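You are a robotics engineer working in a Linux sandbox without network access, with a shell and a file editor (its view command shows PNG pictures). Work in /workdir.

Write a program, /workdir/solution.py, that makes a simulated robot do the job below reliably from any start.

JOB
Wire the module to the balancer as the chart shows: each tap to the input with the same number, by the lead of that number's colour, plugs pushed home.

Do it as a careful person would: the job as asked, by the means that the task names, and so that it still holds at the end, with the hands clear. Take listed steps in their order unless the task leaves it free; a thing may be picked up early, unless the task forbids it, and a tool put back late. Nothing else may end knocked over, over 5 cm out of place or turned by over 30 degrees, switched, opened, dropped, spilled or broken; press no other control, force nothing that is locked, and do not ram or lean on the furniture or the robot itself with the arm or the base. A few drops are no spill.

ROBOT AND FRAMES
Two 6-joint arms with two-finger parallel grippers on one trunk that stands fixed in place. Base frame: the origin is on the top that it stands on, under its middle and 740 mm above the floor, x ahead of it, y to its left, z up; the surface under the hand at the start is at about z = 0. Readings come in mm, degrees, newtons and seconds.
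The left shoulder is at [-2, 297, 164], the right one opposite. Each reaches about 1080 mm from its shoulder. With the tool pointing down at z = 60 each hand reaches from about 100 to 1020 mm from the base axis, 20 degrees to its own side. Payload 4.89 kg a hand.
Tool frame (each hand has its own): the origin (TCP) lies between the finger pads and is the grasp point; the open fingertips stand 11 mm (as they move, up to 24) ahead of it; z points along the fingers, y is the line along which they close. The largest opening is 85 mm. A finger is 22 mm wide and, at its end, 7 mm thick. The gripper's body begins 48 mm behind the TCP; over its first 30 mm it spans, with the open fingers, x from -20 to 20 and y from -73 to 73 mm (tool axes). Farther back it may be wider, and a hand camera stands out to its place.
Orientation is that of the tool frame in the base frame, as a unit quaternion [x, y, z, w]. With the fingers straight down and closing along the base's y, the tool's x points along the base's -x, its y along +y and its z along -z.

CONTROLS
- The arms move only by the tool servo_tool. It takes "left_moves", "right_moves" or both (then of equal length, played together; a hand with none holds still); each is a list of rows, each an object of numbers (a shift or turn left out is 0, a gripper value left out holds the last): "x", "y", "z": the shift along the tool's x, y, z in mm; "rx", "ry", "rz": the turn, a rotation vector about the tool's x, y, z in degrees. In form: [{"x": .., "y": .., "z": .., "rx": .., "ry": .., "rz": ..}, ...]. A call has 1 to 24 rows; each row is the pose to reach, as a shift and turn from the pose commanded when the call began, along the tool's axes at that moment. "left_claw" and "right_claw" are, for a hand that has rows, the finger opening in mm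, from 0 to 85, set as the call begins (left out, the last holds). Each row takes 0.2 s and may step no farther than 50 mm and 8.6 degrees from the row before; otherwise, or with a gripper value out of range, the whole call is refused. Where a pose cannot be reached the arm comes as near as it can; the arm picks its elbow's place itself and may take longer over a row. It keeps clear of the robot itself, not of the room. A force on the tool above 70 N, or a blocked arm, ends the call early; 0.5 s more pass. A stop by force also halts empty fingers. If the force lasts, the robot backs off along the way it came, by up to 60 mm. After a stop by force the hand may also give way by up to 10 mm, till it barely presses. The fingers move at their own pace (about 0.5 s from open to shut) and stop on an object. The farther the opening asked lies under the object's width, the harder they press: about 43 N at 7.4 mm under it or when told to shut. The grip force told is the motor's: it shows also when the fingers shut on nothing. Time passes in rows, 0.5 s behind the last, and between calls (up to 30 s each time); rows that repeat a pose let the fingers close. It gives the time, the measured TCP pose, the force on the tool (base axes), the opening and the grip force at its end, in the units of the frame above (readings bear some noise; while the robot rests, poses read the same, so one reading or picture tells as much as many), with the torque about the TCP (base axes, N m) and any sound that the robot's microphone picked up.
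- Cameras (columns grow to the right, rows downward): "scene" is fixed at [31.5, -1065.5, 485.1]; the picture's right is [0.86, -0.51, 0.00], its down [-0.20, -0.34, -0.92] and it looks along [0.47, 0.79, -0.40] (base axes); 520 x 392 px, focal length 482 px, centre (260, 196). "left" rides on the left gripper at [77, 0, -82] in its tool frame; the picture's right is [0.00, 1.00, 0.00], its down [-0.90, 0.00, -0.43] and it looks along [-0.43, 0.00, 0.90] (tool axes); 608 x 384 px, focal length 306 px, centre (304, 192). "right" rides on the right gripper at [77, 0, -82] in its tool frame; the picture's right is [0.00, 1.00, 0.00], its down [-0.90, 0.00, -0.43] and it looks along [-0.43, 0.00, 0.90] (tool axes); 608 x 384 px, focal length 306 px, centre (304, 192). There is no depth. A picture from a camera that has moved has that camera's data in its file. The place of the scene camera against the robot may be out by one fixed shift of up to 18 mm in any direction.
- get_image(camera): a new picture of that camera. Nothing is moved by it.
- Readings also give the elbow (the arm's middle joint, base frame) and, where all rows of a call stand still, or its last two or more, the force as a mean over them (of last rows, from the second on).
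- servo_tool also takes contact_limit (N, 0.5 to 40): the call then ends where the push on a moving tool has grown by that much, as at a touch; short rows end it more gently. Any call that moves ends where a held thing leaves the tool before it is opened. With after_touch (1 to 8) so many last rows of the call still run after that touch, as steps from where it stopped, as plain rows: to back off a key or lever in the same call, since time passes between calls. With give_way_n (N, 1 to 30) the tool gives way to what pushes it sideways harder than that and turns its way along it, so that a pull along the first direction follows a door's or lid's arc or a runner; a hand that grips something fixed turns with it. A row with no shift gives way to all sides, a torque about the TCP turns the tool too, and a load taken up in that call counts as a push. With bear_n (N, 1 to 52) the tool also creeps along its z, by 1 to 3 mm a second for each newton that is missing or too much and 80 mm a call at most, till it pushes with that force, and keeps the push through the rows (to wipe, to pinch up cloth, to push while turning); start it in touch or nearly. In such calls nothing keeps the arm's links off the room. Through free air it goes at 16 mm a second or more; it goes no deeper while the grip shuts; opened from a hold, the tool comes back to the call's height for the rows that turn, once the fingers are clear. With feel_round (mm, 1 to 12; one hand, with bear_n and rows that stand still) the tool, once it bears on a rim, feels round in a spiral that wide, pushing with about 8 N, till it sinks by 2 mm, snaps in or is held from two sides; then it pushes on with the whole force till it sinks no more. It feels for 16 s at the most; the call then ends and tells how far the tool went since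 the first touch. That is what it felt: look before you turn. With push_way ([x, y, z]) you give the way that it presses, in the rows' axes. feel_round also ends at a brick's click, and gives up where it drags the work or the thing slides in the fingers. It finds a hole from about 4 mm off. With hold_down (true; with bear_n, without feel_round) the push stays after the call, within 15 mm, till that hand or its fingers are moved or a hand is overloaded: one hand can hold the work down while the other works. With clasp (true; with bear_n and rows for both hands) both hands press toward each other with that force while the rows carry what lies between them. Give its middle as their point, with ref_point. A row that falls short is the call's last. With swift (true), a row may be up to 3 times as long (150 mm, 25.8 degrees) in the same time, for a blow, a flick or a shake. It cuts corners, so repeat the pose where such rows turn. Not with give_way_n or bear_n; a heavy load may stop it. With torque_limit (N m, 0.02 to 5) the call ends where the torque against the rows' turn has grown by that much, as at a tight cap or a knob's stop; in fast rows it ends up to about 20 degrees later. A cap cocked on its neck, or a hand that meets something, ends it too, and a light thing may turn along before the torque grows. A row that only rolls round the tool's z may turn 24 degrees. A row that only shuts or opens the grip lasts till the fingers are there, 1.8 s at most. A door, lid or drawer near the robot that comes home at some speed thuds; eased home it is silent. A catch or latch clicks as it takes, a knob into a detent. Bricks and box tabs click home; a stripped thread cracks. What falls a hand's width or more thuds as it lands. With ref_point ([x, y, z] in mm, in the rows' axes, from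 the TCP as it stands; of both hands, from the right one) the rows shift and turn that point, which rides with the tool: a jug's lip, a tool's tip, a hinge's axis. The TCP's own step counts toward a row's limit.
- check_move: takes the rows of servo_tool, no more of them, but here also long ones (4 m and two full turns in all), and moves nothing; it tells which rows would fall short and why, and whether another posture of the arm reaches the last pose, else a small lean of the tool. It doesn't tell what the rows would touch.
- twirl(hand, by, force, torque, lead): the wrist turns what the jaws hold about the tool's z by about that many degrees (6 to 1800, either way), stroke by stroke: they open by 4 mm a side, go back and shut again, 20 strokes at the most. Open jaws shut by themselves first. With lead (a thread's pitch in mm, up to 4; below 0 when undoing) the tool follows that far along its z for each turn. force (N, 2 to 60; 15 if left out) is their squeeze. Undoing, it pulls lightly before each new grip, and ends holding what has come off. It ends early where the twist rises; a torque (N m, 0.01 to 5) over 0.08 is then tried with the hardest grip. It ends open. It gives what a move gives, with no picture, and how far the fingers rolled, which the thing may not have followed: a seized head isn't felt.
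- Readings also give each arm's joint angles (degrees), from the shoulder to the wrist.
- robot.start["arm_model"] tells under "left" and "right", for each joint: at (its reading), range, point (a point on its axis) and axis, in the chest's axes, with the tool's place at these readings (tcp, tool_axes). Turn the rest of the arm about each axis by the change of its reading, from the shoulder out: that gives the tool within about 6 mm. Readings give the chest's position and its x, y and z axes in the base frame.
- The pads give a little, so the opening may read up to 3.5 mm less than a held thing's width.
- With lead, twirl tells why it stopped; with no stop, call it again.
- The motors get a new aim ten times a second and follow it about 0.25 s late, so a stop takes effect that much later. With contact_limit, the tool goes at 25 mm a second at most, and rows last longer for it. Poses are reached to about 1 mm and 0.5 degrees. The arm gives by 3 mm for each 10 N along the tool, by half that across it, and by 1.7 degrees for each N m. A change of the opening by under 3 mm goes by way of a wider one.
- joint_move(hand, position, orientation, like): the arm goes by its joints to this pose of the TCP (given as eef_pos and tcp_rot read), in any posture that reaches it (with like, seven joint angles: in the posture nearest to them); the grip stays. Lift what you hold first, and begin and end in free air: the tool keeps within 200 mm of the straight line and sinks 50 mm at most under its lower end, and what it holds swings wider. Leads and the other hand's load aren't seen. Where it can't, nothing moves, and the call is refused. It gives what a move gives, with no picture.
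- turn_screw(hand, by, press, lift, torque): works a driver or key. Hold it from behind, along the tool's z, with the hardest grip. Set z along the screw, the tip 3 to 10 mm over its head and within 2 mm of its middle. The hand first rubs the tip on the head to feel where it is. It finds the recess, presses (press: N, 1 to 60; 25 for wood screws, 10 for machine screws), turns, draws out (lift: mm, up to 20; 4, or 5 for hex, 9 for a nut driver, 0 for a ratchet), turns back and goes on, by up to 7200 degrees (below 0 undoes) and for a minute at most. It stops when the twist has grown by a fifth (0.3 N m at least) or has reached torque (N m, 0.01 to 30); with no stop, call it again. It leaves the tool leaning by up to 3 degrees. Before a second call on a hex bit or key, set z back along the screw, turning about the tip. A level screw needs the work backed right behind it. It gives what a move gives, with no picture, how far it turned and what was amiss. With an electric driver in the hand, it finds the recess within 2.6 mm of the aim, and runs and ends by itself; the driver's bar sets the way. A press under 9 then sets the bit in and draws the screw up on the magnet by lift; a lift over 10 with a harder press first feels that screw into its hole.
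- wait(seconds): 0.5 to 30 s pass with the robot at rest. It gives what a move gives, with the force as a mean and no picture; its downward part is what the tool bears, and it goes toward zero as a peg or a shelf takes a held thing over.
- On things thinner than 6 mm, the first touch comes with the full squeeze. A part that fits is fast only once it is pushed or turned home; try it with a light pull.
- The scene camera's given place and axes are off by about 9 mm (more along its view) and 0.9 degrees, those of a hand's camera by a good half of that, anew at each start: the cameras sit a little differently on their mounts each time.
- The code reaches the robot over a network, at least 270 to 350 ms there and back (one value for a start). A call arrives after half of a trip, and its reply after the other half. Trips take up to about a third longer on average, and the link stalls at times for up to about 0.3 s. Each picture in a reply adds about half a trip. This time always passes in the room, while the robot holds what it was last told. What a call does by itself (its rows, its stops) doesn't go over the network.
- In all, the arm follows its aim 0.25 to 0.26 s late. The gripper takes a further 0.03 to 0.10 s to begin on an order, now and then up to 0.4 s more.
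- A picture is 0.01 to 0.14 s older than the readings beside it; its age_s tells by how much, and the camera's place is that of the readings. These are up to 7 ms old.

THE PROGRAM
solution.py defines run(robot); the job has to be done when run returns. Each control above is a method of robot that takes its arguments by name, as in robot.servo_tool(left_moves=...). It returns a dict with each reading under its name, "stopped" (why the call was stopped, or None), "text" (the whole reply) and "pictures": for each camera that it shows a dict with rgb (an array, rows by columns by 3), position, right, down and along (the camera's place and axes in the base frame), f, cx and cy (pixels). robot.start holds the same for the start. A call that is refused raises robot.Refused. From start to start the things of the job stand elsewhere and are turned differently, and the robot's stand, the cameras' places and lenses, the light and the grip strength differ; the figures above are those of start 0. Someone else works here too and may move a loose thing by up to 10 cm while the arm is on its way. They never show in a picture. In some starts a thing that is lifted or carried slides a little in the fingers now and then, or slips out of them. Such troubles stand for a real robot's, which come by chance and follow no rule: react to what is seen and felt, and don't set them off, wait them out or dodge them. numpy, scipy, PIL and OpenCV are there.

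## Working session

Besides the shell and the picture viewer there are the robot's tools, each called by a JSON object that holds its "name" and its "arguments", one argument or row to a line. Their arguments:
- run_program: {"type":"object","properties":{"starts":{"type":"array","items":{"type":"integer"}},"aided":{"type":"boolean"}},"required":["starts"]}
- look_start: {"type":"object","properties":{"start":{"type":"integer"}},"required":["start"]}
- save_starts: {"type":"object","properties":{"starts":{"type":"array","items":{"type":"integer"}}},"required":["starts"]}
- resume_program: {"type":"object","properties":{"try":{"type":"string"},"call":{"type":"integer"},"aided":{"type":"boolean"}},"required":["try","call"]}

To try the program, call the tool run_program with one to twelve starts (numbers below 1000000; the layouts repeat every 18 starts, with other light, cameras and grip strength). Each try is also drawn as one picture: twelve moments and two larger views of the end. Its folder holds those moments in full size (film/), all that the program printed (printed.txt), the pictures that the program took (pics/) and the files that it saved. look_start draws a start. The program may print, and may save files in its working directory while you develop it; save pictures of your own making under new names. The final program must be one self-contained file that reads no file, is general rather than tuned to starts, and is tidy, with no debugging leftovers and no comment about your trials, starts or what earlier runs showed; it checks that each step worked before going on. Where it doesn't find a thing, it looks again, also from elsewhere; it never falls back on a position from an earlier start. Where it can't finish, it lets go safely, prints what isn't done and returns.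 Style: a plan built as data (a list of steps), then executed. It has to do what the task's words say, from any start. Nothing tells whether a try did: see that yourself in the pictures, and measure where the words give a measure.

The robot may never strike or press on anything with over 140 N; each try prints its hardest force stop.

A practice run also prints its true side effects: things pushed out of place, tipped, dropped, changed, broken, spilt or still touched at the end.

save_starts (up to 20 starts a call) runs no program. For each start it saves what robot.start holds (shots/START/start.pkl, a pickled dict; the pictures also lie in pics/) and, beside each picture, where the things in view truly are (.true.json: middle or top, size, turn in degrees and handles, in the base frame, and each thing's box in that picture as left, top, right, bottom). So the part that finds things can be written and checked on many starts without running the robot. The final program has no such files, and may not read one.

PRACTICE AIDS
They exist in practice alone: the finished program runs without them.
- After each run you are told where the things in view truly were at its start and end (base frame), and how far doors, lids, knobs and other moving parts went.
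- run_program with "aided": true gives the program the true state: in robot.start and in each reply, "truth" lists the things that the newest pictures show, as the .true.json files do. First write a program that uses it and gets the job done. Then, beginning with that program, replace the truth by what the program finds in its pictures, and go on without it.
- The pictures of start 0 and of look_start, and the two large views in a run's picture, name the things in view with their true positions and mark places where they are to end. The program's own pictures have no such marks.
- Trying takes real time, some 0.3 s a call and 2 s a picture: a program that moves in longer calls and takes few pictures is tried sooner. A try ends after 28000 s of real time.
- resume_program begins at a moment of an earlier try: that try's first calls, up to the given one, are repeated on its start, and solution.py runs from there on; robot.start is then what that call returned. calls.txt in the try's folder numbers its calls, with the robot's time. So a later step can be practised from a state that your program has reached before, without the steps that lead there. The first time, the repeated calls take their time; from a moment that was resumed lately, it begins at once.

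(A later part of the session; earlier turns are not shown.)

{"name": "run_program", "arguments": {
  "starts": [1,2,3,5,8,9,12]
}}

```text
start 1: the program ran to its end; ended at 378 s after 196 calls; force stops 0; side effects: none; picture: runs/024_start1/film.png
truly, at the start (base frame, mm): black lead middle [288.0, 301.0, 16.0]; black plug middle [430.0, 251.0, 31.0], turned 90.0 degrees; black plug middle [164.0, 235.0, 7.0], turned 8.0 degrees; brown lead middle [287.0, 331.0, 15.0]; brown plug middle [430.0, 293.0, 31.0], turned 90.0 degrees; red lead middle [269.0, 188.0, 10.0]; red plug middle [356.0, 199.0, 7.0], turned 41.0 degrees; red plug middle [151.0, 150.0, 7.0], turned -149.0 degrees; orange lead middle [298.0, 238.0, 12.0]; orange plug middle [430.0, 209.0, 31.0], turned 90.0 degrees; orange plug middle [185.0, 183.0, 31.0], turned 57.0 degrees; yellow lead middle [377.0, -319.0, 19.0]; yellow plug middle [501.0, -306.0, 7.0], turned 117.0 degrees; yellow plug middle [210.0, -309.0, 31.0], turned 90.0 degrees; green lead middle [318.0, -304.0, 11.0]; green plug middle [397.0, -316.0, 12.0], turned -63.0 degrees
truly, at the end (base frame, mm): black lead middle [288.0, 301.0, 16.0]; black plug middle [430.0, 251.0, 31.0], turned 90.0 degrees; black plug middle [164.0, 235.0, 7.0], turned 8.0 degrees; brown lead middle [287.0, 331.0, 15.0]; brown plug middle [430.0, 293.0, 31.0], turned 90.0 degrees; brown plug middle [150.0, 283.0, 8.0], turned 55.0 degrees; red lead middle [269.0, 188.0, 10.0]; red plug middle [356.0, 199.0, 7.0], turned 41.0 degrees; red plug middle [151.0, 150.0, 7.0], turned -149.0 degrees; orange lead middle [298.0, 238.0, 12.0]; orange plug middle [430.0, 209.0, 31.0], turned 90.0 degrees; orange plug middle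 [185.0, 183.0, 31.0], turned 57.0 degrees; yellow lead middle [376.0, -321.0, 18.0]; yellow plug middle [501.0, -307.0, 7.0], turned 120.0 degrees; yellow plug middle [210.0, -309.0, 31.0], turned 90.0 degrees; green lead middle [362.0, -237.0, 35.0]

start 2: the program ran to its end; ended at 421 s after 207 calls; force stops 0; side effects: none; picture: runs/024_start2/film.png
truly, at the start (base frame, mm): black lead middle [402.0, 141.0, 15.0]; black plug middle [530.0, 90.0, 7.0], turned 61.0 degrees; black plug middle [236.0, 93.0, 31.0], turned 129.0 degrees; brown lead middle [255.0, 162.0, 5.0]; brown plug middle [373.0, 85.0, 10.0], turned 92.0 degrees; brown plug middle [103.0, 160.0, 7.0], turned -22.0 degrees; red lead middle [407.0, 64.0, 13.0]; red plug middle [538.0, -7.0, 8.0], turned 161.0 degrees; red plug middle [303.0, 39.0, 7.0], turned 160.0 degrees; orange lead middle [314.0, 104.0, 19.0]; orange plug middle [480.0, 59.0, 31.0], turned 90.0 degrees; orange plug middle [215.0, 50.0, 12.0], turned -87.0 degrees; yellow lead middle [413.0, -466.0, 24.0]; yellow plug middle [543.0, -459.0, 7.0], turned 5.0 degrees; green lead middle [275.0, -349.0, 42.0]; blue lead middle [329.0, -660.0, 5.0]
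truly, at the end (base frame, mm): black lead middle [402.0, 141.0, 15.0]; black plug middle [530.0, 90.0, 7.0], turned 61.0 degrees; black plug middle [236.0, 93.0, 31.0], turned 129.0 degrees; brown lead middle [255.0, 162.0, 5.0]; brown plug middle [373.0, 85.0, 10.0], turned 92.0 degrees; brown plug middle [103.0, 160.0, 7.0], turned -22.0 degrees; red lead middle [407.0, 64.0, 13.0]; red plug middle [538.0, -7.0, 8.0], turned 161.0 degrees; red plug middle [303.0, 39.0, 7.0], turned 160.0 degrees; orange lead middle [314.0, 104.0, 19.0]; orange plug middle [480.0, 59.0, 31.0], turned 90.0 degrees; orange plug middle [215.0, 50.0, 12.0], turned -87.0 degrees; yellow lead middle [351.0, -457.0, 19.0]; yellow plug middle [395.0, -385.0, 7.0], turned 62.0 degrees; green lead middle [275.0, -350.0, 42.0]; green plug middle [326.0, -285.0, 8.0], turned -173.0 degrees

start 3: the program ran to its end; ended at 721 s after 353 calls; force stops 1, the hardest at 70 N; side effects: none; picture: runs/024_start3/film.png
truly, at the start (base frame, mm): black lead middle [446.0, 332.0, 22.0]; black plug middle [564.0, 306.0, 7.0], turned -160.0 degrees; black plug middle [260.0, 301.0, 31.0], turned 90.0 degrees; brown lead middle [403.0, 402.0, 8.0]; brown plug middle [485.0, 419.0, 8.0], turned 7.0 degrees; red lead middle [424.0, 182.0, 4.0]; red plug middle [487.0, 171.0, 10.0], turned -26.0 degrees; red plug middle [343.0, 79.0, 7.0], turned 68.0 degrees; orange lead middle [401.0, 321.0, 15.0]; orange plug middle [545.0, 285.0, 7.0], turned -176.0 degrees; orange plug middle [260.0, 259.0, 31.0], turned 89.0 degrees; yellow lead middle [406.0, -256.0, 21.0]; yellow plug middle [531.0, -272.0, 7.0], turned -167.0 degrees; yellow plug middle [223.0, -257.0, 14.0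], turned -60.0 degrees; green lead middle [377.0, -213.0, 21.0]; green plug middle [541.0, -188.0, 8.0], turned -133.0 degrees
truly, at the end (base frame, mm): black plug middle [564.0, 306.0, 7.0], turned -160.0 degrees; red lead middle [424.0, 182.0, 4.0]; red plug middle [343.0, 79.0, 7.0], turned 68.0 degrees; orange lead middle [401.0, 321.0, 15.0]; orange plug middle [545.0, 285.0, 7.0], turned -176.0 degrees; orange plug middle [260.0, 259.0, 31.0], turned 89.0 degrees; yellow lead middle [404.0, -267.0, 19.0]; yellow plug middle [526.0, -278.0, 7.0], turned 171.0 degrees; yellow plug middle [223.0, -257.0, 14.0], turned -64.0 degrees; green lead middle [377.0, -212.0, 21.0]; green plug middle [542.0, -188.0, 8.0], turned -132.0 degrees; green plug middle [248.0, -153.0, 8.0], turned -1.0 degrees; blue lead middle [365.0, -421.0, 6.0]; blue plug middle [526.0, -434.0, 7.0], turned -24.0 degrees; blue plug middle [232.0, -403.0, 7.0], turned -136.0 degrees; white lead middle [381.0, -208.0, 23.0]

start 5: the program ran to its end; ended at 804 s after 382 calls; force stops 0; side effects: none; picture: runs/024_start5/film.png
truly, at the start (base frame, mm): black lead middle [320.0, 410.0, 12.0]; black plug middle [430.0, 351.0, 31.0], turned 90.0 degrees; black plug middle [210.0, 351.0, 31.0], turned 90.0 degrees; brown lead middle [383.0, 424.0, 10.0]; brown plug middle [490.0, 370.0, 7.0], turned -149.0 degrees; brown plug middle [210.0, 393.0, 31.0], turned 90.0 degrees; red lead middle [367.0, 302.0, 18.0]; red plug middle [359.0, 233.0, 8.0], turned -35.0 degrees; red plug middle [263.0, 280.0, 7.0], turned 25.0 degrees; orange lead middle [370.0, 322.0, 18.0]; orange plug middle [504.0, 297.0, 7.0], turned -111.0 degrees; orange plug middle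 [210.0, 309.0, 31.0], turned 90.0 degrees; yellow lead middle [271.0, -248.0, 21.0]; yellow plug middle [430.0, -209.0, 31.0], turned 90.0 degrees; yellow plug middle [131.0, -208.0, 7.0], turned -20.0 degrees; green lead middle [272.0, -205.0, 20.0]
truly, at the end (base frame, mm): black lead middle [320.0, 410.0, 12.0]; black plug middle [430.0, 351.0, 31.0], turned 90.0 degrees; black plug middle [210.0, 351.0, 31.0], turned 90.0 degrees; brown lead middle [383.0, 424.0, 10.0]; brown plug middle [490.0, 370.0, 7.0], turned -149.0 degrees; brown plug middle [210.0, 393.0, 31.0], turned 90.0 degrees; red lead middle [367.0, 302.0, 18.0]; red plug middle [359.0, 233.0, 8.0], turned -35.0 degrees; red plug middle [263.0, 280.0, 7.0], turned 25.0 degrees; orange lead middle [370.0, 322.0, 18.0]; orange plug middle [504.0, 297.0, 7.0], turned -111.0 degrees; orange plug middle [210.0, 309.0, 31.0], turned 90.0 degrees; yellow lead middle [270.0, -254.0, 22.0]; yellow plug middle [430.0, -209.0, 31.0], turned 88.0 degrees; yellow plug middle [142.0, -217.0, 7.0], turned -78.0 degrees; green lead middle [273.0, -205.0, 20.0]
dev time limit

start 8: the program ran to its end; ended at 384 s after 197 calls; force stops 0; side effects: none; picture: runs/024_start8/film.png
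truly, at the start (base frame, mm): black lead middle [384.0, 354.0, 13.0]; black plug middle [516.0, 309.0, 17.0], turned 27.0 degrees; black plug middle [260.0, 301.0, 31.0], turned 90.0 degrees; brown lead middle [366.0, 348.0, 12.0]; brown plug middle [482.0, 400.0, 9.0], turned -32.0 degrees; brown plug middle [186.0, 292.0, 8.0], turned 9.0 degrees; red lead middle [434.0, 221.0, 11.0]; red plug middle [530.0, 183.0, 7.0], turned -115.0 degrees; red plug middle [392.0, 196.0, 7.0], turned 104.0 degrees; orange lead middle [395.0, 260.0, 24.0]; orange plug middle [543.0, 282.0, 7.0], turned -169.0 degrees; orange plug middle [228.0, 237.0, 25.0], turned 0.0 degrees; yellow lead middle [418.0, -312.0, 23.0]; yellow plug middle [543.0, -281.0, 7.0], turned -149.0 degrees; yellow plug middle [260.0, -259.0, 31.0], turned 90.0 degrees; green lead middle [437.0, -207.0, 29.0]
truly, at the end (base frame, mm): black lead middle [340.0, 176.0, 88.0]; black plug middle [275.0, 109.0, 62.0], turned -89.0 degrees; black plug middle [425.0, 118.0, 107.0], turned -143.0 degrees; brown lead middle [363.0, 357.0, 11.0]; brown plug middle [481.0, 401.0, 8.0], turned -38.0 degrees; brown plug middle [188.0, 293.0, 8.0], turned 14.0 degrees; red lead middle [434.0, 221.0, 11.0]; red plug middle [530.0, 183.0, 7.0], turned -115.0 degrees; red plug middle [393.0, 195.0, 7.0], turned 104.0 degrees; orange lead middle [399.0, 262.0, 23.0]; orange plug middle [547.0, 282.0, 7.0], turned -169.0 degrees; orange plug middle [232.0, 240.0, 25.0], turned -1.0 degrees; yellow lead middle [418.0, -312.0, 23.0]; yellow plug middle [543.0, -281.0, 7.0], turned -149.0 degrees; yellow plug middle [260.0, -259.0, 31.0], turned 90.0 degrees; green lead middle [437.0, -207.0, 29.0]

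start 9: the program ran to its end; ended at 471 s after 273 calls; force stops 0; side effects: none; picture: runs/024_start9/film.png
truly, at the start (base frame, mm): black lead middle [336.0, 245.0, 16.0]; black plug middle [480.0, 201.0, 31.0], turned 90.0 degrees; black plug middle [191.0, 181.0, 8.0], turned 30.0 degrees; brown lead middle [247.0, 227.0, 16.0]; brown plug middle [363.0, 125.0, 10.0], turned 128.0 degrees; brown plug middle [116.0, 279.0, 7.0], turned -80.0 degrees; red lead middle [359.0, 116.0, 24.0]; red plug middle [523.0, 122.0, 8.0], turned 126.0 degrees; orange lead middle [370.0, 218.0, 12.0]; orange plug middle [480.0, 159.0, 31.0], turned 90.0 degrees; orange plug middle [260.0, 159.0, 31.0], turned 90.0 degrees; yellow lead middle [370.0, -418.0, 12.0]; yellow plug middle [480.0, -359.0, 31.0], turned 90.0 degrees; yellow plug middle [260.0, -359.0, 31.0], turned 90.0 degrees; green lead middle [416.0, -284.0, 18.0]; green plug middle [568.0, -338.0, 7.0], turned 108.0 degrees
truly, at the end (base frame, mm): black lead middle [336.0, 245.0, 16.0]; black plug middle [480.0, 201.0, 31.0], turned 90.0 degrees; black plug middle [191.0, 181.0, 8.0], turned 30.0 degrees; brown lead middle [247.0, 227.0, 16.0]; brown plug middle [363.0, 125.0, 10.0], turned 128.0 degrees; red lead middle [359.0, 116.0, 24.0]; red plug middle [238.0, 67.0, 10.0], turned -149.0 degrees; orange lead middle [370.0, 218.0, 12.0]; orange plug middle [260.0, 159.0, 31.0], turned 90.0 degrees; yellow lead middle [373.0, -423.0, 12.0]; yellow plug middle [481.0, -359.0, 31.0], turned 105.0 degrees; yellow plug middle [260.0, -359.0, 31.0], turned 89.0 degrees; green lead middle [415.0, -283.0, 18.0]; green plug middle [568.0, -338.0, 7.0], turned 112.0 degrees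; green plug middle [315.0, -261.0, 7.0], turned -49.0 degrees; blue lead middle [350.0, -282.0, 72.0]

start 12: the program ran to its end; ended at 500 s after 248 calls; force stops 0; side effects: none; picture: runs/024_start12/film.png
truly, at the start (base frame, mm): black lead middle [298.0, 507.0, 17.0]; black plug middle [480.0, 501.0, 31.0], turned 90.0 degrees; brown lead middle [354.0, 637.0, 5.0]; brown plug middle [526.0, 622.0, 7.0], turned 152.0 degrees; brown plug middle [211.0, 621.0, 7.0], turned -74.0 degrees; red lead middle [301.0, 458.0, 12.0]; red plug middle [371.0, 375.0, 7.0], turned 145.0 degrees; orange lead middle [311.0, 468.0, 21.0]; orange plug middle [480.0, 459.0, 31.0], turned 90.0 degrees; orange plug middle [214.0, 466.0, 9.0], turned -91.0 degrees; yellow lead middle [314.0, -86.0, 22.0]; yellow plug middle [480.0, -59.0, 31.0], turned 90.0 degrees; yellow plug middle [184.0, -62.0, 7.0], turned 83.0 degrees; green lead middle [333.0, 35.0, 23.0]; green plug middle [451.0, 8.0, 16.0], turned -36.0 degrees; green plug middle [192.0, 76.0, 7.0], turned 91.0 degrees
truly, at the end (base frame, mm): black lead middle [298.0, 507.0, 17.0]; black plug middle [480.0, 501.0, 31.0], turned 90.0 degrees; brown lead middle [354.0, 637.0, 5.0]; brown plug middle [526.0, 622.0, 7.0], turned 152.0 degrees; red lead middle [301.0, 458.0, 12.0]; red plug middle [371.0, 375.0, 7.0], turned 145.0 degrees; red plug middle [176.0, 407.0, 7.0], turned 4.0 degrees; orange lead middle [311.0, 468.0, 21.0]; orange plug middle [480.0, 459.0, 31.0], turned 90.0 degrees; orange plug middle [214.0, 466.0, 9.0], turned -91.0 degrees; yellow lead middle [314.0, -86.0, 22.0]; yellow plug middle [480.0, -59.0, 31.0], turned 90.0 degrees; green lead middle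 [381.0, 76.0, 91.0]; green plug middle [459.0, 135.0, 107.0], turned 98.0 degrees; green plug middle [275.0, 153.0, 62.0], turned 91.0 degrees; blue lead middle [323.0, -235.0, 3.0]
```

```bash
cd /workdir; cat lg.py; for s in 1 2 9; do echo "== $s"; python3 lg.py 024_start$s | cut -c1-190; done
```

```text
import sys,re,glob
f=glob.glob(f'/workdir/runs/*{sys.argv[1]}/log.txt')[0]; a,b=(int(sys.argv[2]),int(sys.argv[3])) if len(sys.argv)>3 else (0,1e9)
last=""
for l in open(f):
    m=re.match(r'(\d+)#',l)
    if not m or not a<=int(m[1])<=b or 'TROUBLE in connect' in l and '-c' not in sys.argv and last==l.split(' : ')[-1]: continue
    last=l.split(' : ')[-1]
    l=re.sub(r'\s+',' ',l).replace('[ ','[').replace(' ]',']').replace('Socket(box=','').replace('number=','').replace('stopped in row','row').replace(' (left hand)','').replace(' (right hand)','').replace('TROUBLE in','!!').replace('tip moved','tip').replace('true-est','te').replace('anchor None','').replace("'",'')
    l=re.sub(r'(?<![\d.])(-?\d{2,})\.\d*',r'\1',l)
    print(l[:200])
== 1
43#29 locate ===== green [module, balancer] stuck None pinched None 
48#33 study [393 -326 17] 
57#39 fit green [16, 17, 18] [395 -323 15] q 0.91 lead 0.07 pin z -0.42 boot z 0.24 root -4.02 
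57#39 free 
57#39 seize ends right merit -13 open 58 slant 12 wound 42 -163  
69#44 shut right ends 45 
70#45 shut right body 35 
74#47 !! seize : the fingers shut to 35 mm 
74#47 !! free : the fingers shut to 35 mm 
74#47 PRINT wire lead: the fingers shut to 35 mm 
74#47 locate ===== green [module, balancer] stuck None pinched [395 -323 15] 
80#51 study [298 -188 7.] 
93#58 fit green [21, 22, 23] [302 -186 5.4] q 0.87 lead 0.12 pin z 0.03 boot z -0.01 root 77 
93#58 connect 
93#58 seize pin left merit -2.56 open 17 slant 12 wound -56 28  
114#66 lift 
116#67 hand_over 
128#68 receive [245 -169 185] 
132#71 held green pin [24, 25] q 0.79 tip [-0.3 -0.1 -1.6] deg 5.27 
144#78 insert module, 5) 
164#85 held green top [26, 27] q 0.85 tip [0.3 -0.9 0.5] deg 1.32 
172#88 . r [420 -143 149] F [0.1, -0.9, 0.3] w 12 row 5: LIMIT 
173#89 gauge True 0.62 
179#92 . r [411 -142 131] F [-0.9, -0.8, 0.3] w 12 heard: snap row 8: LIMIT 
179#92 pushed -0.0 snap 1 F 0.3 boot -147 winding -51 view 
182#94 locate ===== green [balancer] stuck None pinched [395 -323 15] 
187#98 study [396 -321 15] 
198#105 fit green [30, 31, 32] [393 -326 15] q 0.87 lead 0.06 pin z -0.43 boot z 0.21 root -2.77 
198#105 free 
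198#105 seize ends left merit -16 open 58 slant 24 wound -82 1 anchor [411 -142 116] 
219#113 shut left ends 45 
221#114 shut left body 36 
225#116 !! seize : the fingers shut to 36 mm 
225#116 !! free : the fingers shut to 36 mm 
225#116 PRINT wire lead: the fingers shut to 36 mm 
225#116 locate ===== green [balancer] stuck None pinched [393 -326 15] 
235#122 study [393 -326 15] 
246#128 fit green [35, 36, 37] [393 -327 16] q 0.92 lead 0.07 pin z -0.47 boot z 0.24 root -2.34 
246#128 free 
246#128 seize ends left merit -20 open 58 slant 0.0 wound -79 1 anchor [411 -142 116] 
268#136 shut left ends 45 
269#137 shut left body 33 
273#139 !! seize : the fingers shut to 33 mm 
273#139 !! free : the fingers shut to 33 mm 
273#139 PRINT wire lead: the fingers shut to 33 mm 
273#139 locate ===== green [balancer] stuck None pinched [393 -327 16] 
283#145 study [393 -327 16] 
291#151 fit green [40, 41, 42] [393 -326 16] q 0.87 lead 0.06 pin z -0.46 boot z 0.21 root -2.47 
291#151 free 
291#151 seize ends right merit -13 open 58 slant 0.0 wound -81 1 anchor [411 -142 116] 
305#158 shut right ends 46 
307#159 shut right body 33 
312#161 !! seize : the fingers shut to 33 mm 
312#161 !! free : the fingers shut to 33 mm 
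312#161 PRINT wire lead: the fingers shut to 33 mm 
312#161 locate ===== green [balancer] stuck None pinched [393 -326 16] 
317#165 study [393 -326 16] 
326#172 fit green [45, 46, 47] [393 -327 17] q 0.9 lead 0.07 pin z -0.49 boot z 0.23 root -2.19 
326#172 free 
326#172 seize ends left merit -27 open 58 slant 36 wound -77 1 anchor [411 -142 116] 
344#179 shut left ends 45 
345#180 shut left body 33 
349#182 !! seize : the fingers shut to 33 mm 
349#182 !! free : the fingers shut to 33 mm 
349#182 PRINT wire lead: the fingers shut to 33 mm 
349#182 RESULT green [balancer, 5)] 
349#182 find_module_again 
351#184 label 48 [0. 1. 0.] 
367#190 . r [411 -141 155] F [-0.3, 2.0, 2.8] w 0.0 row 10: LIMIT 
368#191 press module, 5) 0.29 
377#196 cpu 37 MB 216 
== 2
47#30 locate ===== yellow [module, balancer] stuck None pinched None 
52#34 study [228 -470 10] 
60#40 fit yellow [16, 17, 18] [228 -470 10] q 0.89 lead 0.04 pin z 0.1 boot z 0.24 root -6.44 
60#40 free 
60#40 seize ends left merit -9.36 open 58 slant 13 wound 0 -7  
76#46 . l [228 -477 30] F [-0.9, 0.1, -0.2] w 58 row 5: LIMIT 
78#47 set_on 
80#48 . l [229 -477 45] F [-0.2, 1.0, 0.6] w 45 row 7: the held thing left the tool 
82#50 locate ===== yellow [module, balancer] stuck None pinched [228 -470 10] 
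92#55 study [229 -470 25] 
102#61 fit yellow [21, 22, 23] [228 -470 12] q 0.71 lead 0.05 pin z -0.12 boot z 0.13 root -6.59 
102#61 free 
102#61 connect 
102#61 seize lead right merit -6.59 open 19 slant 0.0 wound 3 0  
117#66 lift 
119#67 . r [293 -468 63] F [-1.0, 0.0, -0.2] w 2.3 row 5: LIMIT 
119#67 !! lift : the plug does not come up 
119#67 put_down [371 -419 3.] 
121#68 . r [292 -468 65] F [-2.8, 0.0, -2.5] w 2.3 row 1: LIMIT 
121#68 !! put_down : the right hand was stopped on its way 
121#68 !! connect : the plug does not come up 
121#68 !! free : the plug does not come up 
121#68 PRINT wire lead: the plug does not come up 
121#68 give_up 
125#71 locate ===== yellow [module, balancer] stuck None pinched [228 -470 12] 
129#75 study [228 -470 12] 
141#82 fit yellow [26, 27, 28] [229 -470 14] q 0.75 lead 0.02 pin z -0.22 boot z 0.13 root -7.39 
145#84 fit yellow [26, 27, 28, 29] [228 -470 13] q 0.78 lead 0.03 pin z -0.2 boot z 0.1 root -7.31 
145#84 free 
145#84 connect 
145#84 seize lead right merit -8.31 open 13 slant 0.0 wound 0 2  
159#91 lift 
161#92 . r [274 -465 71] F [-2.2, 0.6, -3.3] w 2.8 row 4: LIMIT 
161#92 !! lift : the plug does not come up 
161#92 put_down [371 -419 3.] 
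162#93 . r [274 -465 72] F [-3.1, -0.1, -4.1] w 2.8 row 1: LIMIT 
162#93 !! put_down : the right hand was stopped on its way 
162#93 !! connect : the plug does not come up 
162#93 !! free : the plug does not come up 
162#93 PRINT wire lead: the plug does not come up 
162#93 give_up 
166#96 locate ===== yellow [module, balancer] stuck None pinched [228 -470 13] 
171#100 study [533 -455 7.] 
183#107 fit yellow [32, 33, 34] [530 -465 6.] q 0.77 lead 0.07 pin z 0.04 boot z 0.03 root 46 
183#107 connect 
183#107 seize pin right merit 1.86 open 17 slant 0.0 wound -145 -39  
197#113 . r [534 -439 24] F [-0.9, -1.2, 0.2] w 17 row 5: LIMIT 
199#114 lift 
201#115 hand_over 
212#116 receive [444 -438 138] 
216#119 held yellow pin [35, 36] q 0.5 tip [0.9 -0.2 0.4] deg 3.75 
229#128 insert balancer, 4) 
260#135 held yellow top [37, 38] q 0.32 tip [-3.7 0.2 0.] deg 0.9 
269#138 . l [266 -213 106] F [0.1, 0.4, 1.0] w 13 row 5: LIMIT 
270#139 gauge True 1.23 
278#144 . l [275 -215 87] F [-4.5, 2.3, 21] w 12 heard: snap 
278#144 pushed -0.6 snap 1 F 21 boot 89 winding -170 view 
282#146 locate ===== yellow [module] stuck None pinched [228 -470 13] 
291#151 study [223 -467 7.] 
303#157 fit yellow [41, 42, 43] [228 -471 14] q 0.84 lead 0.04 pin z -0.37 boot z 0.16 root -7.3 
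303#157 free 
303#157 connect 
303#157 seize lead left merit -8.69 open 19 slant 0.0 wound -76 0 anchor [275 -215 71] 
320#163 lift 
322#164 . l [261 -449 59] F [-1.0, -2.7, -4.1] w 2.4 row 3: LIMIT 
322#164 !! lift : the plug does not come up 
322#164 put_down [135 -355 3.] 
322#164 !! put_down : there is no way to lay the plug down 
322#164 put_down [135 -27 3.] 
325#166 . l [262 -448 58] F [-1.0, -1.9, -3.1] w 2.4 row 1: LIMIT 
325#166 !! put_down : the left hand was stopped on its way 
325#166 !! connect : the plug does not come up 
325#166 !! free : the plug does not come up 
325#166 PRINT wire lead: the plug does not come up 
325#166 give_up 
329#169 locate ===== yellow [module] stuck None pinched [228 -471 14] 
338#174 study [228 -471 14] 
347#180 fit yellow [46, 47, 48] [228 -471 15] q 0.88 lead 0.07 pin z -0.38 boot z 0.15 root -7.4 
347#180 free 
347#180 connect 
347#180 !! connect : its plug cannot be taken where it lies 
347#180 !! free : its plug cannot be taken where it lies 
347#180 PRINT wire lead: its plug cannot be taken where it lies 
347#180 locate ===== yellow [module, balancer] stuck [228 -471 15] pinched [228 -471 15] 
356#184 study [275 -215 71] 
367#190 fit yellow [51, 52, 53] [276 -214 72] q 0.72 lead 0.14 pin z -1.0 boot z 0.0 root 198 
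367#190 connect 
367#190 seize top right merit 1.67 open 23 slant 0.6 wound -170 2  
381#197 lift 
383#198 . r [277 -214 124] F [-0.4, 0.8, 0.1] w 12 heard: pop 
383#198 tow [228 -471 15] 
395#199 . r [447 -271 234] F [-2.6, -3.4, -3.4] w 13 row 8: LIMIT 
395#199 !! tow : the right hand was stopped on its way 
395#199 put_down [367 -419 3.] 
414#203 !! connect : the right hand was stopped on its way 
414#203 PRINT wire lead: the right hand was stopped on its way 
414#203 RESULT yellow [module, 4), balancer, 4)] 
421#207 cpu 46 MB 216 
== 9
39#29 locate ===== blue [module, balancer] stuck None pinched None 
45#33 study [509 -425 13] 
52#39 fit blue [16, 17, 18] [510 -426 12] q 0.88 lead 0.02 pin z -0.11 boot z 0.12 root -6.97 
56#41 fit blue [16, 17, 18, 19] [509 -426 12] q 0.93 lead 0.02 pin z -0.1 boot z 0.24 root -7.15 
59#43 fit blue [16, 17, 18, 19, 20] [510 -426 12] q 0.95 lead 0.03 pin z -0.1 boot z 0.24 root -6.93 
59#43 free 
59#43 seize ends right merit -3.67 open 58 slant 5.61 wound 5 5 anchor [259 -443 40] 
72#49 set_on 
76#50 . r [513 -437 46] F [0.9, 1.3, -3.7] w 49 row 14: LIMIT 
78#52 locate ===== blue [module, balancer] stuck None pinched [510 -426 12] 
83#56 study [508 -426 32] 
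93#63 fit blue [23, 24, 25] [511 -424 25] q 0.9 lead 0.08 pin z -0.22 boot z -0.29 root -5.02 
93#63 free 
93#63 seize ends right merit 5.04 open 58 slant 17 wound 3 -20 anchor [259 -443 40] 
106#68 set_on 
114#71 locate ===== blue [module, balancer] stuck None pinched [511 -424 25] 
118#75 study [491 -425 41] 
127#82 fit blue [28, 29, 30] [497 -419 35] q 0.87 lead 0.03 pin z 0.09 boot z -0.78 root -1.27 
127#82 free 
127#82 seize ends right merit 6.89 open 58 slant 5.09 wound 48 -67 anchor [259 -443 40] 
141#89 set_on 
147#92 locate ===== blue [module, balancer] stuck None pinched [497 -419 35] 
152#96 study [489 -420 37] 
161#103 fit blue [33, 34, 35] [496 -419 34] q 0.89 lead 0.04 pin z 0.11 boot z -0.87 root -3.12 
161#103 free 
161#103 seize body right merit 17 open 25 slant 0.0 wound 57 -85 anchor [259 -443 40] 
179#111 shut right body 19 
182#113 !! seize : the fingers shut to 19 mm 
182#113 !! free : the fingers shut to 19 mm 
182#113 PRINT wire lead: the fingers shut to 19 mm 
182#113 locate ===== blue [module, balancer] stuck None pinched [496 -419 34] 
188#117 study [259 -443 40] 
199#124 fit blue [38, 39, 40] [259 -443 40] q 0.78 lead 0.2 pin z -1.0 boot z 0.03 root 8.78 
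199#124 connect 
199#124 seize top left merit 2.88 open 23 slant 1.92 wound -31 32  
215#131 lift 
217#132 insert module, 6) 
239#137 held blue top [41, 42] q 0.88 tip [2. 1.2 15] deg 6.13 
244#139 . l [445 -167 166] F [0.0, -0.1, -0.1] w 12 row 4: LIMIT 
245#140 gauge True 0.9 
256#148 . l [437 -166 148] F [-0.5, 0.8, 1.3] w 13 heard: snap row 8: LIMIT 
256#148 pushed 0.01 snap 1 F 1.3 boot -172 winding -97 view 
259#150 locate ===== blue [balancer] stuck None pinched [496 -419 34] 
267#156 study [499 -422 35] 
277#162 fit blue [45, 46, 47] [496 -419 35] q 0.89 lead 0.03 pin z 0.13 boot z -0.89 root -2.98 
277#162 free 
277#162 seize body right merit 16 open 25 slant 0.0 wound 138 -90 anchor [432 -166 116] 
290#170 shut right body 19 
294#172 !! seize : the fingers shut to 19 mm 
294#172 !! free : the fingers shut to 19 mm 
294#172 PRINT wire lead: the fingers shut to 19 mm 
294#172 locate ===== blue [balancer] stuck None pinched [496 -419 35] 
298#176 study [496 -419 35] 
307#183 fit blue [50, 51, 52] [497 -420 35] q 0.88 lead 0.04 pin z 0.12 boot z -0.86 root -2.52 
307#183 free 
307#183 seize body right merit 15 open 25 slant 33 wound 134 -83 anchor [431 -166 116] 
321#189 ways [array([-0., -1., -0.])] local [17 -39 23] 
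321#189 work_free [array([-0., -1., -0.])] 13 
324#190 . r [506 -424 56] F [1.4, -0.9, -11] w 12 row 7: LIMIT 
325#191 comes up False 
328#194 slack from [4. -3. -5.7] to [1.5 -2.4 -4.5] at [503 -418 54] w 12 view 53 
334#196 comes up True 
334#196 put_down [382 -360 3.] 
349#200 locate ===== blue [balancer] stuck None pinched None 
354#204 study [382 -360 7.] 
365#211 fit blue [56, 57, 58] [380 -355 8.4] q 0.86 lead 0.05 pin z 0.06 boot z -0.23 root 82 
365#211 connect 
365#211 seize pin right merit -5.28 open 17 slant 12 wound 68 16 anchor [432 -165 116] 
378#217 . r [381 -380 32] F [-0.7, 0.3, -0.4] w 17 row 5: LIMIT 
379#218 shut right pin 0.2 
382#220 !! seize : the fingers shut to 0.2 mm 
382#220 PRINT wire lead: the fingers shut to 0.2 mm 
382#220 locate ===== blue [balancer] stuck None pinched None 
387#224 study [381 -345 7.] 
397#231 fit blue [61, 62, 63] [380 -353 6.1] q 0.89 lead 0.07 pin z 0.01 boot z 0.07 root 82 
397#231 connect 
397#231 seize lead right merit -9.79 open 19 slant 0.0 wound 79 25 anchor [431 -165 116] 
409#236 shut right lead 0.0 
412#238 !! seize : the fingers shut to 0.0 mm 
412#238 PRINT wire lead: the fingers shut to 0.0 mm 
412#238 locate ===== blue [balancer] stuck None pinched None 
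415#242 study [382 -345 7.] 
426#249 fit blue [66, 67, 68] [381 -353 6.1] q 0.88 lead 0.07 pin z 0.02 boot z 0.09 root 83 
426#249 connect 
426#249 seize lead right merit -9.87 open 19 slant 0.0 wound 122 -15 anchor [431 -165 116] 
444#257 shut right lead 0.0 
446#259 !! seize : the fingers shut to 0.0 mm 
446#259 PRINT wire lead: the fingers shut to 0.0 mm 
446#259 RESULT blue [balancer, 6)] 
446#259 find_module_again 
450#262 label 69 [0. 0. 0.] 
462#267 . r [430 -165 155] F [-1.2, -0.5, 1.7] w 0.2 row 10: LIMIT 
463#268 press module, 6) 0.31 
471#273 cpu 58 MB 219 
```

```bash
cd /workdir && for s in 3 5; do echo "== $s"; python3 lg.py 024_start$s | grep -v "PRINT\|!! free\|^[0-9#]* study\|^[0-9#]* free\|^[0-9#]* connect" | cut -c1-160; done
```

```text
== 3
40#29 locate ===== white [module, balancer] stuck None pinched None 
55#39 fit white [16, 17, 18] [449 -327 9.6] q 0.88 lead 0.03 pin z 0.11 boot z 0.38 root -6.01 
55#39 seize ends right merit -8.24 open 58 slant 24 wound -153 17  
66#44 set_on 
74#47 locate ===== white [module, balancer] stuck None pinched [449 -327 9.6] 
88#58 fit white [21, 22, 23] [452 -327 27] q 0.84 lead 0.03 pin z 0.21 boot z -0.68 root -6.24 
88#58 seize ends right merit 4.08 open 58 slant 17 wound -147 -64  
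102#64 set_on 
105#65 . r [458 -321 50] F [-2.5, -2.1, -2.3] w 50 row 12: LIMIT 
108#67 locate ===== white [module, balancer] stuck None pinched [452 -327 27] 
122#78 fit white [26, 27, 28] [452 -327 27] q 0.83 lead 0.02 pin z 0.19 boot z -0.72 root -6.04 
126#80 fit white [26, 27, 28, 29] [451 -327 28] q 0.86 lead 0.03 pin z 0.18 boot z -0.52 root -3.3 
126#80 seize body right merit 10 open 25 slant 0.0 wound -153 -46  
140#87 . r [452 -321 51] F [-1.7, 0.3, 2.6] w 25 row 5: LIMIT 
141#88 ways [array([-0., -1., -0.]), array([0., 1., 0.])] local [-27 -47 16] 
141#88 work_free [array([-0., -1., -0.]), array([0., 1., 0.])] 16 
144#89 . r [451 -323 60] F [1.7, -2.9, -10] w 15 row 7: LIMIT 
145#90 comes up False 
148#91 . r [462 -332 57] F [1.3, -1.7, 1.2] w 0.0 row 10: the held thing left the tool 
148#92 slack from [1.3 -1.7 1.2] to [1.3 -1.7 1.2] at [462 -332 58] w 0.0 view 30 
151#93 !! work_free : the plug slipped in the right hand 
151#93 give_up 
154#95 locate ===== white [module, balancer] stuck None pinched [451 -327 28] 
170#106 fit white [33, 34, 35] [451 -328 28] q 0.83 lead 0.04 pin z 0.36 boot z -0.48 root -0.4 
170#106 seize body right merit 13 open 25 slant 0.0 wound -149 -50  
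184#112 . r [452 -322 54] F [-0.9, 0.1, 1.8] w 24 row 5: LIMIT 
186#114 !! seize : the fingers met something on the way in 
186#114 locate ===== white [module, balancer] stuck None pinched [451 -328 28] 
217#127 fit white [38, 39, 40] [145 -220 6.5] q 0.82 lead 0.07 pin z 0.02 boot z 0.12 root 78 
217#127 seize pin left merit 1.97 open 17 slant 0.0 wound -3 0  
232#134 lift 
234#135 hand_over 
247#136 receive [293 -237 136] 
247#137 noway right [346 -267 197] from [130 -760 480] 
247#137 !! receive : the right hand finds no clear way 
256#138 receive [295 -182 185] 
261#142 held white pin [42, 43] q 0.71 tip [0.3 1.1 1.3] deg 9.17 
272#149 insert balancer, 7) 
287#156 held white top [44, 45] q 0.13 tip [0. 0.3 -2.] deg 0.67 
292#158 . r [262 -106 104] F [0.2, 0.3, 0.1] w 13 row 4: LIMIT 
293#159 gauge True 2.25 
301#164 . r [274 -108 86] F [-0.8, -1.3, 1.2] w 13 heard: snap row 8: LIMIT 
301#164 pushed 0.2 snap 1 F 1.2 boot 0 winding 50 view 
304#166 locate ===== white [module] stuck None pinched [451 -328 28] 
320#177 fit white [48, 49, 50] [451 -327 29] q 0.79 lead 0.03 pin z 0.33 boot z -0.46 root 0.62 
320#177 seize body right merit 14 open 25 slant 0.0 wound -121 -46 anchor [274 -108 71] 
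332#181 . r [452 -322 53] F [-1.9, 0.3, 3.1] w 24 row 5: LIMIT 
333#182 ways [array([0., 1., 0.]), array([-0., -1., -0.])] local [-28 -47 17] 
333#182 work_free [array([0., 1., 0.]), array([-0., -1., -0.])] 16 
336#183 . r [450 -322 57] F [-0.3, -2.6, -12] w 15 row 6: LIMIT 
337#184 comes up False 
342#188 slack from [-11 -7.6 8.7] to [1.7 -0.9 0.8] at [460 -337 60] w 16 view 51 
343#189 . r [457 -328 61] F [0.1, 0.1, 0.4] w 0.2 row 2: the force on the tool passed its limit at 70 N (the readings are from after the stop) 
343#189 !! work_free : the plug slipped in the right hand 
343#189 give_up 
351#191 locate ===== white [module] stuck None pinched [451 -327 29] 
372#204 fit white [54, 55, 56] [449 -322 33] q 0.84 lead 0.07 pin z -0.33 boot z -0.39 root -0.12 
372#204 seize body right merit 14 open 25 slant 0.0 wound -133 -22 anchor [274 -108 71] 
393#209 shut right body 0.2 
400#211 !! seize : the fingers shut to 0.2 mm 
400#211 locate ===== white [module] stuck None pinched [449 -322 33] 
422#224 fit white [59, 60, 61] [449 -322 32] q 0.84 lead 0.06 pin z -0.33 boot z -0.26 root 1.53 
422#224 seize body right merit 13 open 25 slant 0.0 wound -130 -17 anchor [274 -108 71] 
447#232 shut right body 0.2 
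454#234 !! seize : the fingers shut to 0.2 mm 
454#234 RESULT white [module, 7)] 
454#234 locate ===== yellow [module, balancer] stuck None pinched None 
471#245 fit yellow [64, 65, 66] [225 -249 11] q 0.83 lead 0.07 pin z 0.32 boot z 0.29 root -0.15 
471#245 seize pin right merit 0.28 open 17 slant 30 wound 2 -34  
496#252 shut right pin 0.2 
503#254 !! seize : the fingers shut to 0.2 mm 
503#254 locate ===== yellow [module, balancer] stuck None pinched None 
526#267 fit yellow [69, 70, 71] [525 -288 6.4] q 0.76 lead 0.06 pin z 0.02 boot z -0.05 root 42 
526#267 seize pin right merit 0.61 open 17 slant 0.0 wound 21 156  
547#273 shut right pin 2.0 
554#275 !! seize : the fingers shut to 2.0 mm 
554#275 locate ===== yellow [module, balancer] stuck None pinched None 
572#286 fit yellow [74, 75, 76] [225 -248 11] q 0.8 lead 0.02 pin z 0.29 boot z 0.23 root -0.44 
575#288 fit yellow [74, 75, 76, 77] [225 -248 11] q 0.8 lead 0.03 pin z 0.29 boot z 0.26 root -0.1 
575#288 seize ends right merit 2.23 open 58 slant 12 wound 1 -31  
596#296 . r [221 -255 39] F [0.6, -0.3, -0.7] w 1.6 row 3: LIMIT 
599#298 !! seize : the fingers met something on the way in 
599#298 locate ===== yellow [module, balancer] stuck None pinched [225 -248 11] 
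616#309 fit yellow [80, 81, 82] [225 -248 11] q 0.8 lead 0.07 pin z 0.31 boot z 0.23 root -0.36 
616#309 seize ends right merit 2.15 open 58 slant 12 wound -5 -22  
633#317 . r [219 -256 32] F [-2.4, -4.3, 3.2] w 1.6 row 5: LIMIT 
637#319 !! seize : the fingers met something on the way in 
637#319 locate ===== yellow [module, balancer] stuck None pinched [225 -248 11] 
663#333 fit yellow [85, 86, 87] [524 -288 6.1] q 0.75 lead 0.06 pin z 0.03 boot z -0.04 root 42 
663#333 seize pin right merit 0.6 open 17 slant 0.0 wound 26 153  
688#340 shut right pin 1.6 
696#342 !! seize : the fingers shut to 1.6 mm 
696#342 RESULT yellow [module, 4), balancer, 4)] 
696#342 find_module_again 
698#344 label 88 [0. 0. 0.] 
711#350 press balancer, 7) -10 MISSING 
720#353 cpu 79 MB 225 
== 5
42#31 locate ===== white [module, balancer] stuck None pinched None 
59#42 fit white [17, 18, 19] [177 -262 10] q 0.66 lead 0.03 pin z 0.12 boot z 0.27 root -3.19 
59#42 seize ends left merit -11 open 58 slant 0.0 wound -18 -10 anchor [430 -250 40] 
71#47 set_on 
74#48 . l [177 -272 42] F [-1.9, -0.4, -3.7] w 50 row 15: LIMIT 
76#49 . l [177 -272 44] F [0.4, -0.8, 0.2] w 58 heard: thud 
77#50 locate ===== white [module, balancer] stuck None pinched [177 -262 10] 
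109#66 fit white [22, 23, 24] [177 -261 12] q 0.67 lead 0.03 pin z 0.34 boot z 0.19 root -2.38 
109#66 seize ends left merit -16 open 58 slant 24 wound -20 -9 anchor [430 -250 40] 
124#72 set_on 
126#73 . l [173 -268 50] F [0.0, 0.8, -0.2] w 48 row 10: the held thing left the tool 
129#75 locate ===== white [module, balancer] stuck None pinched [177 -261 12] 
163#90 fit white [27, 28, 29] [177 -261 11] q 0.71 lead 0.03 pin z 0.3 boot z 0.15 root -2.3 
163#90 seize ends left merit -15 open 58 slant 24 wound -21 -5 anchor [430 -250 40] 
177#96 set_on 
180#97 . l [179 -270 54] F [0.2, 0.5, -0.7] w 48 row 12: the held thing left the tool 
183#99 locate ===== white [module, balancer] stuck None pinched [177 -261 11] 
217#114 fit white [32, 33, 34] [177 -261 11] q 0.71 lead 0.02 pin z 0.3 boot z 0.19 root -2.45 
222#116 fit white [32, 33, 34, 35] [177 -262 11] q 0.64 lead 0.02 pin z 0.3 boot z 0.22 root -2.2 
227#118 fit white [32, 33, 34, 35, 36] [177 -262 11] q 0.67 lead 0.03 pin z 0.29 boot z 0.23 root -2.15 
227#118 seize ends left merit -11 open 58 slant 0.0 wound -20 -11 anchor [430 -250 40] 
249#125 set_on 
255#127 . l [194 -269 45] F [-0.2, -0.6, -0.8] w 57 heard: thud 
257#128 locate ===== white [module, balancer] stuck None pinched [177 -262 11] 
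289#144 fit white [39, 40, 41] [177 -261 13] q 0.68 lead 0.02 pin z 0.33 boot z 0.04 root -2.23 
293#146 fit white [39, 40, 41, 42] [177 -261 12] q 0.68 lead 0.03 pin z 0.37 boot z 0.21 root -2.46 
293#146 seize ends right merit -12 open 58 slant 24 wound -21 -11 anchor [430 -250 40] 
307#150 . r [183 -269 45] F [0.6, 0.4, 0.9] w 58 row 1: LIMIT 
309#152 !! seize : the fingers met something on the way in 
309#152 locate ===== white [module, balancer] stuck None pinched [177 -261 12] 
325#164 fit white [45, 46, 47] [429 -250 39] q 0.37 lead 0.04 pin z -1.0 boot z 0.04 root 7.83 
325#164 seize top left merit 3.23 open 23 slant 3.83 wound 27 -34  
339#170 lift 
341#171 insert module, 7) 
357#175 held white top [48, 49] q 0.85 tip [1.4 1.4 -1.] deg 3.71 
364#177 . l [430 -79 148] F [0.5, 0.7, 0.3] w 12 row 7: LIMIT 
364#178 gauge True -0.32 
372#182 . l [420 -79 130] F [-0.5, 0.7, 1.0] w 12 heard: snap row 8: LIMIT 
372#182 pushed 0.2 snap 1 F 1.0 boot 179 winding -37 view 
374#184 locate ===== white [balancer] stuck None pinched [177 -261 12] 
415#202 fit white [52, 53, 54] [177 -261 12] q 0.65 lead 0.04 pin z 0.37 boot z 0.13 root -2.47 
415#202 seize ends left merit -13 open 58 slant 24 wound -57 -4 anchor [419 -78 116] 
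427#208 set_on 
430#209 . l [174 -269 51] F [-0.2, -0.8, 0.3] w 48 row 10: the held thing left the tool 
432#211 locate ===== white [balancer] stuck None pinched [177 -261 12] 
464#226 fit white [57, 58, 59] [177 -261 12] q 0.64 lead 0.03 pin z 0.39 boot z 0.08 root -2.18 
464#226 seize ends left merit -11 open 58 slant 0.0 wound -57 0 anchor [419 -78 116] 
484#233 set_on 
487#234 . l [181 -270 53] F [-0.2, -0.4, -0.7] w 49 row 14: the held thing left the tool 
490#236 locate ===== white [balancer] stuck None pinched [177 -261 12] 
522#252 fit white [62, 63, 64] [177 -261 12] q 0.64 lead 0.01 pin z 0.38 boot z 0.27 root -2.24 
525#254 fit white [62, 63, 64, 65] [177 -261 12] q 0.69 lead 0.04 pin z 0.36 boot z 0.08 root -2.3 
525#254 seize ends left merit -12 open 58 slant 0.0 wound -58 0 anchor [419 -78 116] 
546#262 set_on 
548#263 . l [172 -268 49] F [-1.0, 0.8, 0.1] w 47 row 9: the held thing left the tool 
551#265 locate ===== white [balancer] stuck None pinched [177 -261 12] 
581#281 fit white [68, 69, 70] [177 -261 12] q 0.66 lead 0.02 pin z 0.36 boot z 0.23 root -2.45 
585#282 . l [238 -253 85] F [-0.5, -0.2, -1.2] w 85 left hand out of reach, approached as far as the arm can: row 5 (row 5: the arm would meet the other arm; sh
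588#283 . l [238 -253 85] F [0.1, -0.4, 0.5] w 85 left hand out of reach, approached as far as the arm can: row 1 (row 1: the arm would meet the other arm; shor
598#287 fit white [68, 69, 70, 71] [177 -261 12] q 0.7 lead 0.05 pin z 0.34 boot z 0.14 root -2.53 
598#287 seize ends left merit -11 open 58 slant 0.0 wound -57 -4 anchor [419 -78 116] 
612#292 set_on 
615#293 . l [174 -269 51] F [-0.5, -0.3, -0.3] w 48 row 11: the held thing left the tool 
618#295 locate ===== white [balancer] stuck None pinched [177 -261 12] 
649#311 fit white [74, 75, 76] [177 -261 12] q 0.68 lead 0.03 pin z 0.36 boot z 0.1 root -2.28 
649#311 seize ends left merit -12 open 58 slant 0.0 wound -57 -2 anchor [419 -78 116] 
669#319 set_on 
672#320 . l [179 -270 53] F [0.4, -0.5, -0.2] w 48 row 12: the held thing left the tool 
674#322 locate ===== white [balancer] stuck None pinched [177 -261 12] 
706#338 fit white [79, 80, 81] [177 -261 12] q 0.68 lead 0.03 pin z 0.36 boot z 0.1 root -2.25 
706#338 seize ends left merit -12 open 58 slant 0.0 wound -57 -2 anchor [419 -78 116] 
725#345 set_on 
729#346 . l [179 -269 53] F [-0.3, 0.5, 1.0] w 44 row 13: the held thing left the tool 
731#348 locate ===== white [balancer] stuck None pinched [177 -261 12] 
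763#364 fit white [84, 85, 86] [176 -260 20] q 0.67 lead 0.07 pin z 0.42 boot z -0.18 root -1.87 
763#364 seize ends right merit -11 open 58 slant 24 wound -60 22 anchor [418 -78 116] 
780#371 shut right ends 45 
782#372 ways [array([0., -1., -0.]), array([-0., 1., 0.])] local [-33 -30 8.4] 
782#372 work_free [array([0., -1., -0.]), array([-0., 1., 0.])] 13 
787#373 . r [172 -267 94] F [0.2, 0.1, -0.6] w 3.5 heard: thud 
787#373 !! work_free : the plug slipped in the right hand 
787#373 give_up 
790#374 . r [173 -267 61] F [0.5, 0.4, 2.3] w 2.5 row 10: LIMIT 
792#376 locate ===== white [balancer] stuck None pinched [176 -260 20] 
804#382 cpu 83 MB 234 
```

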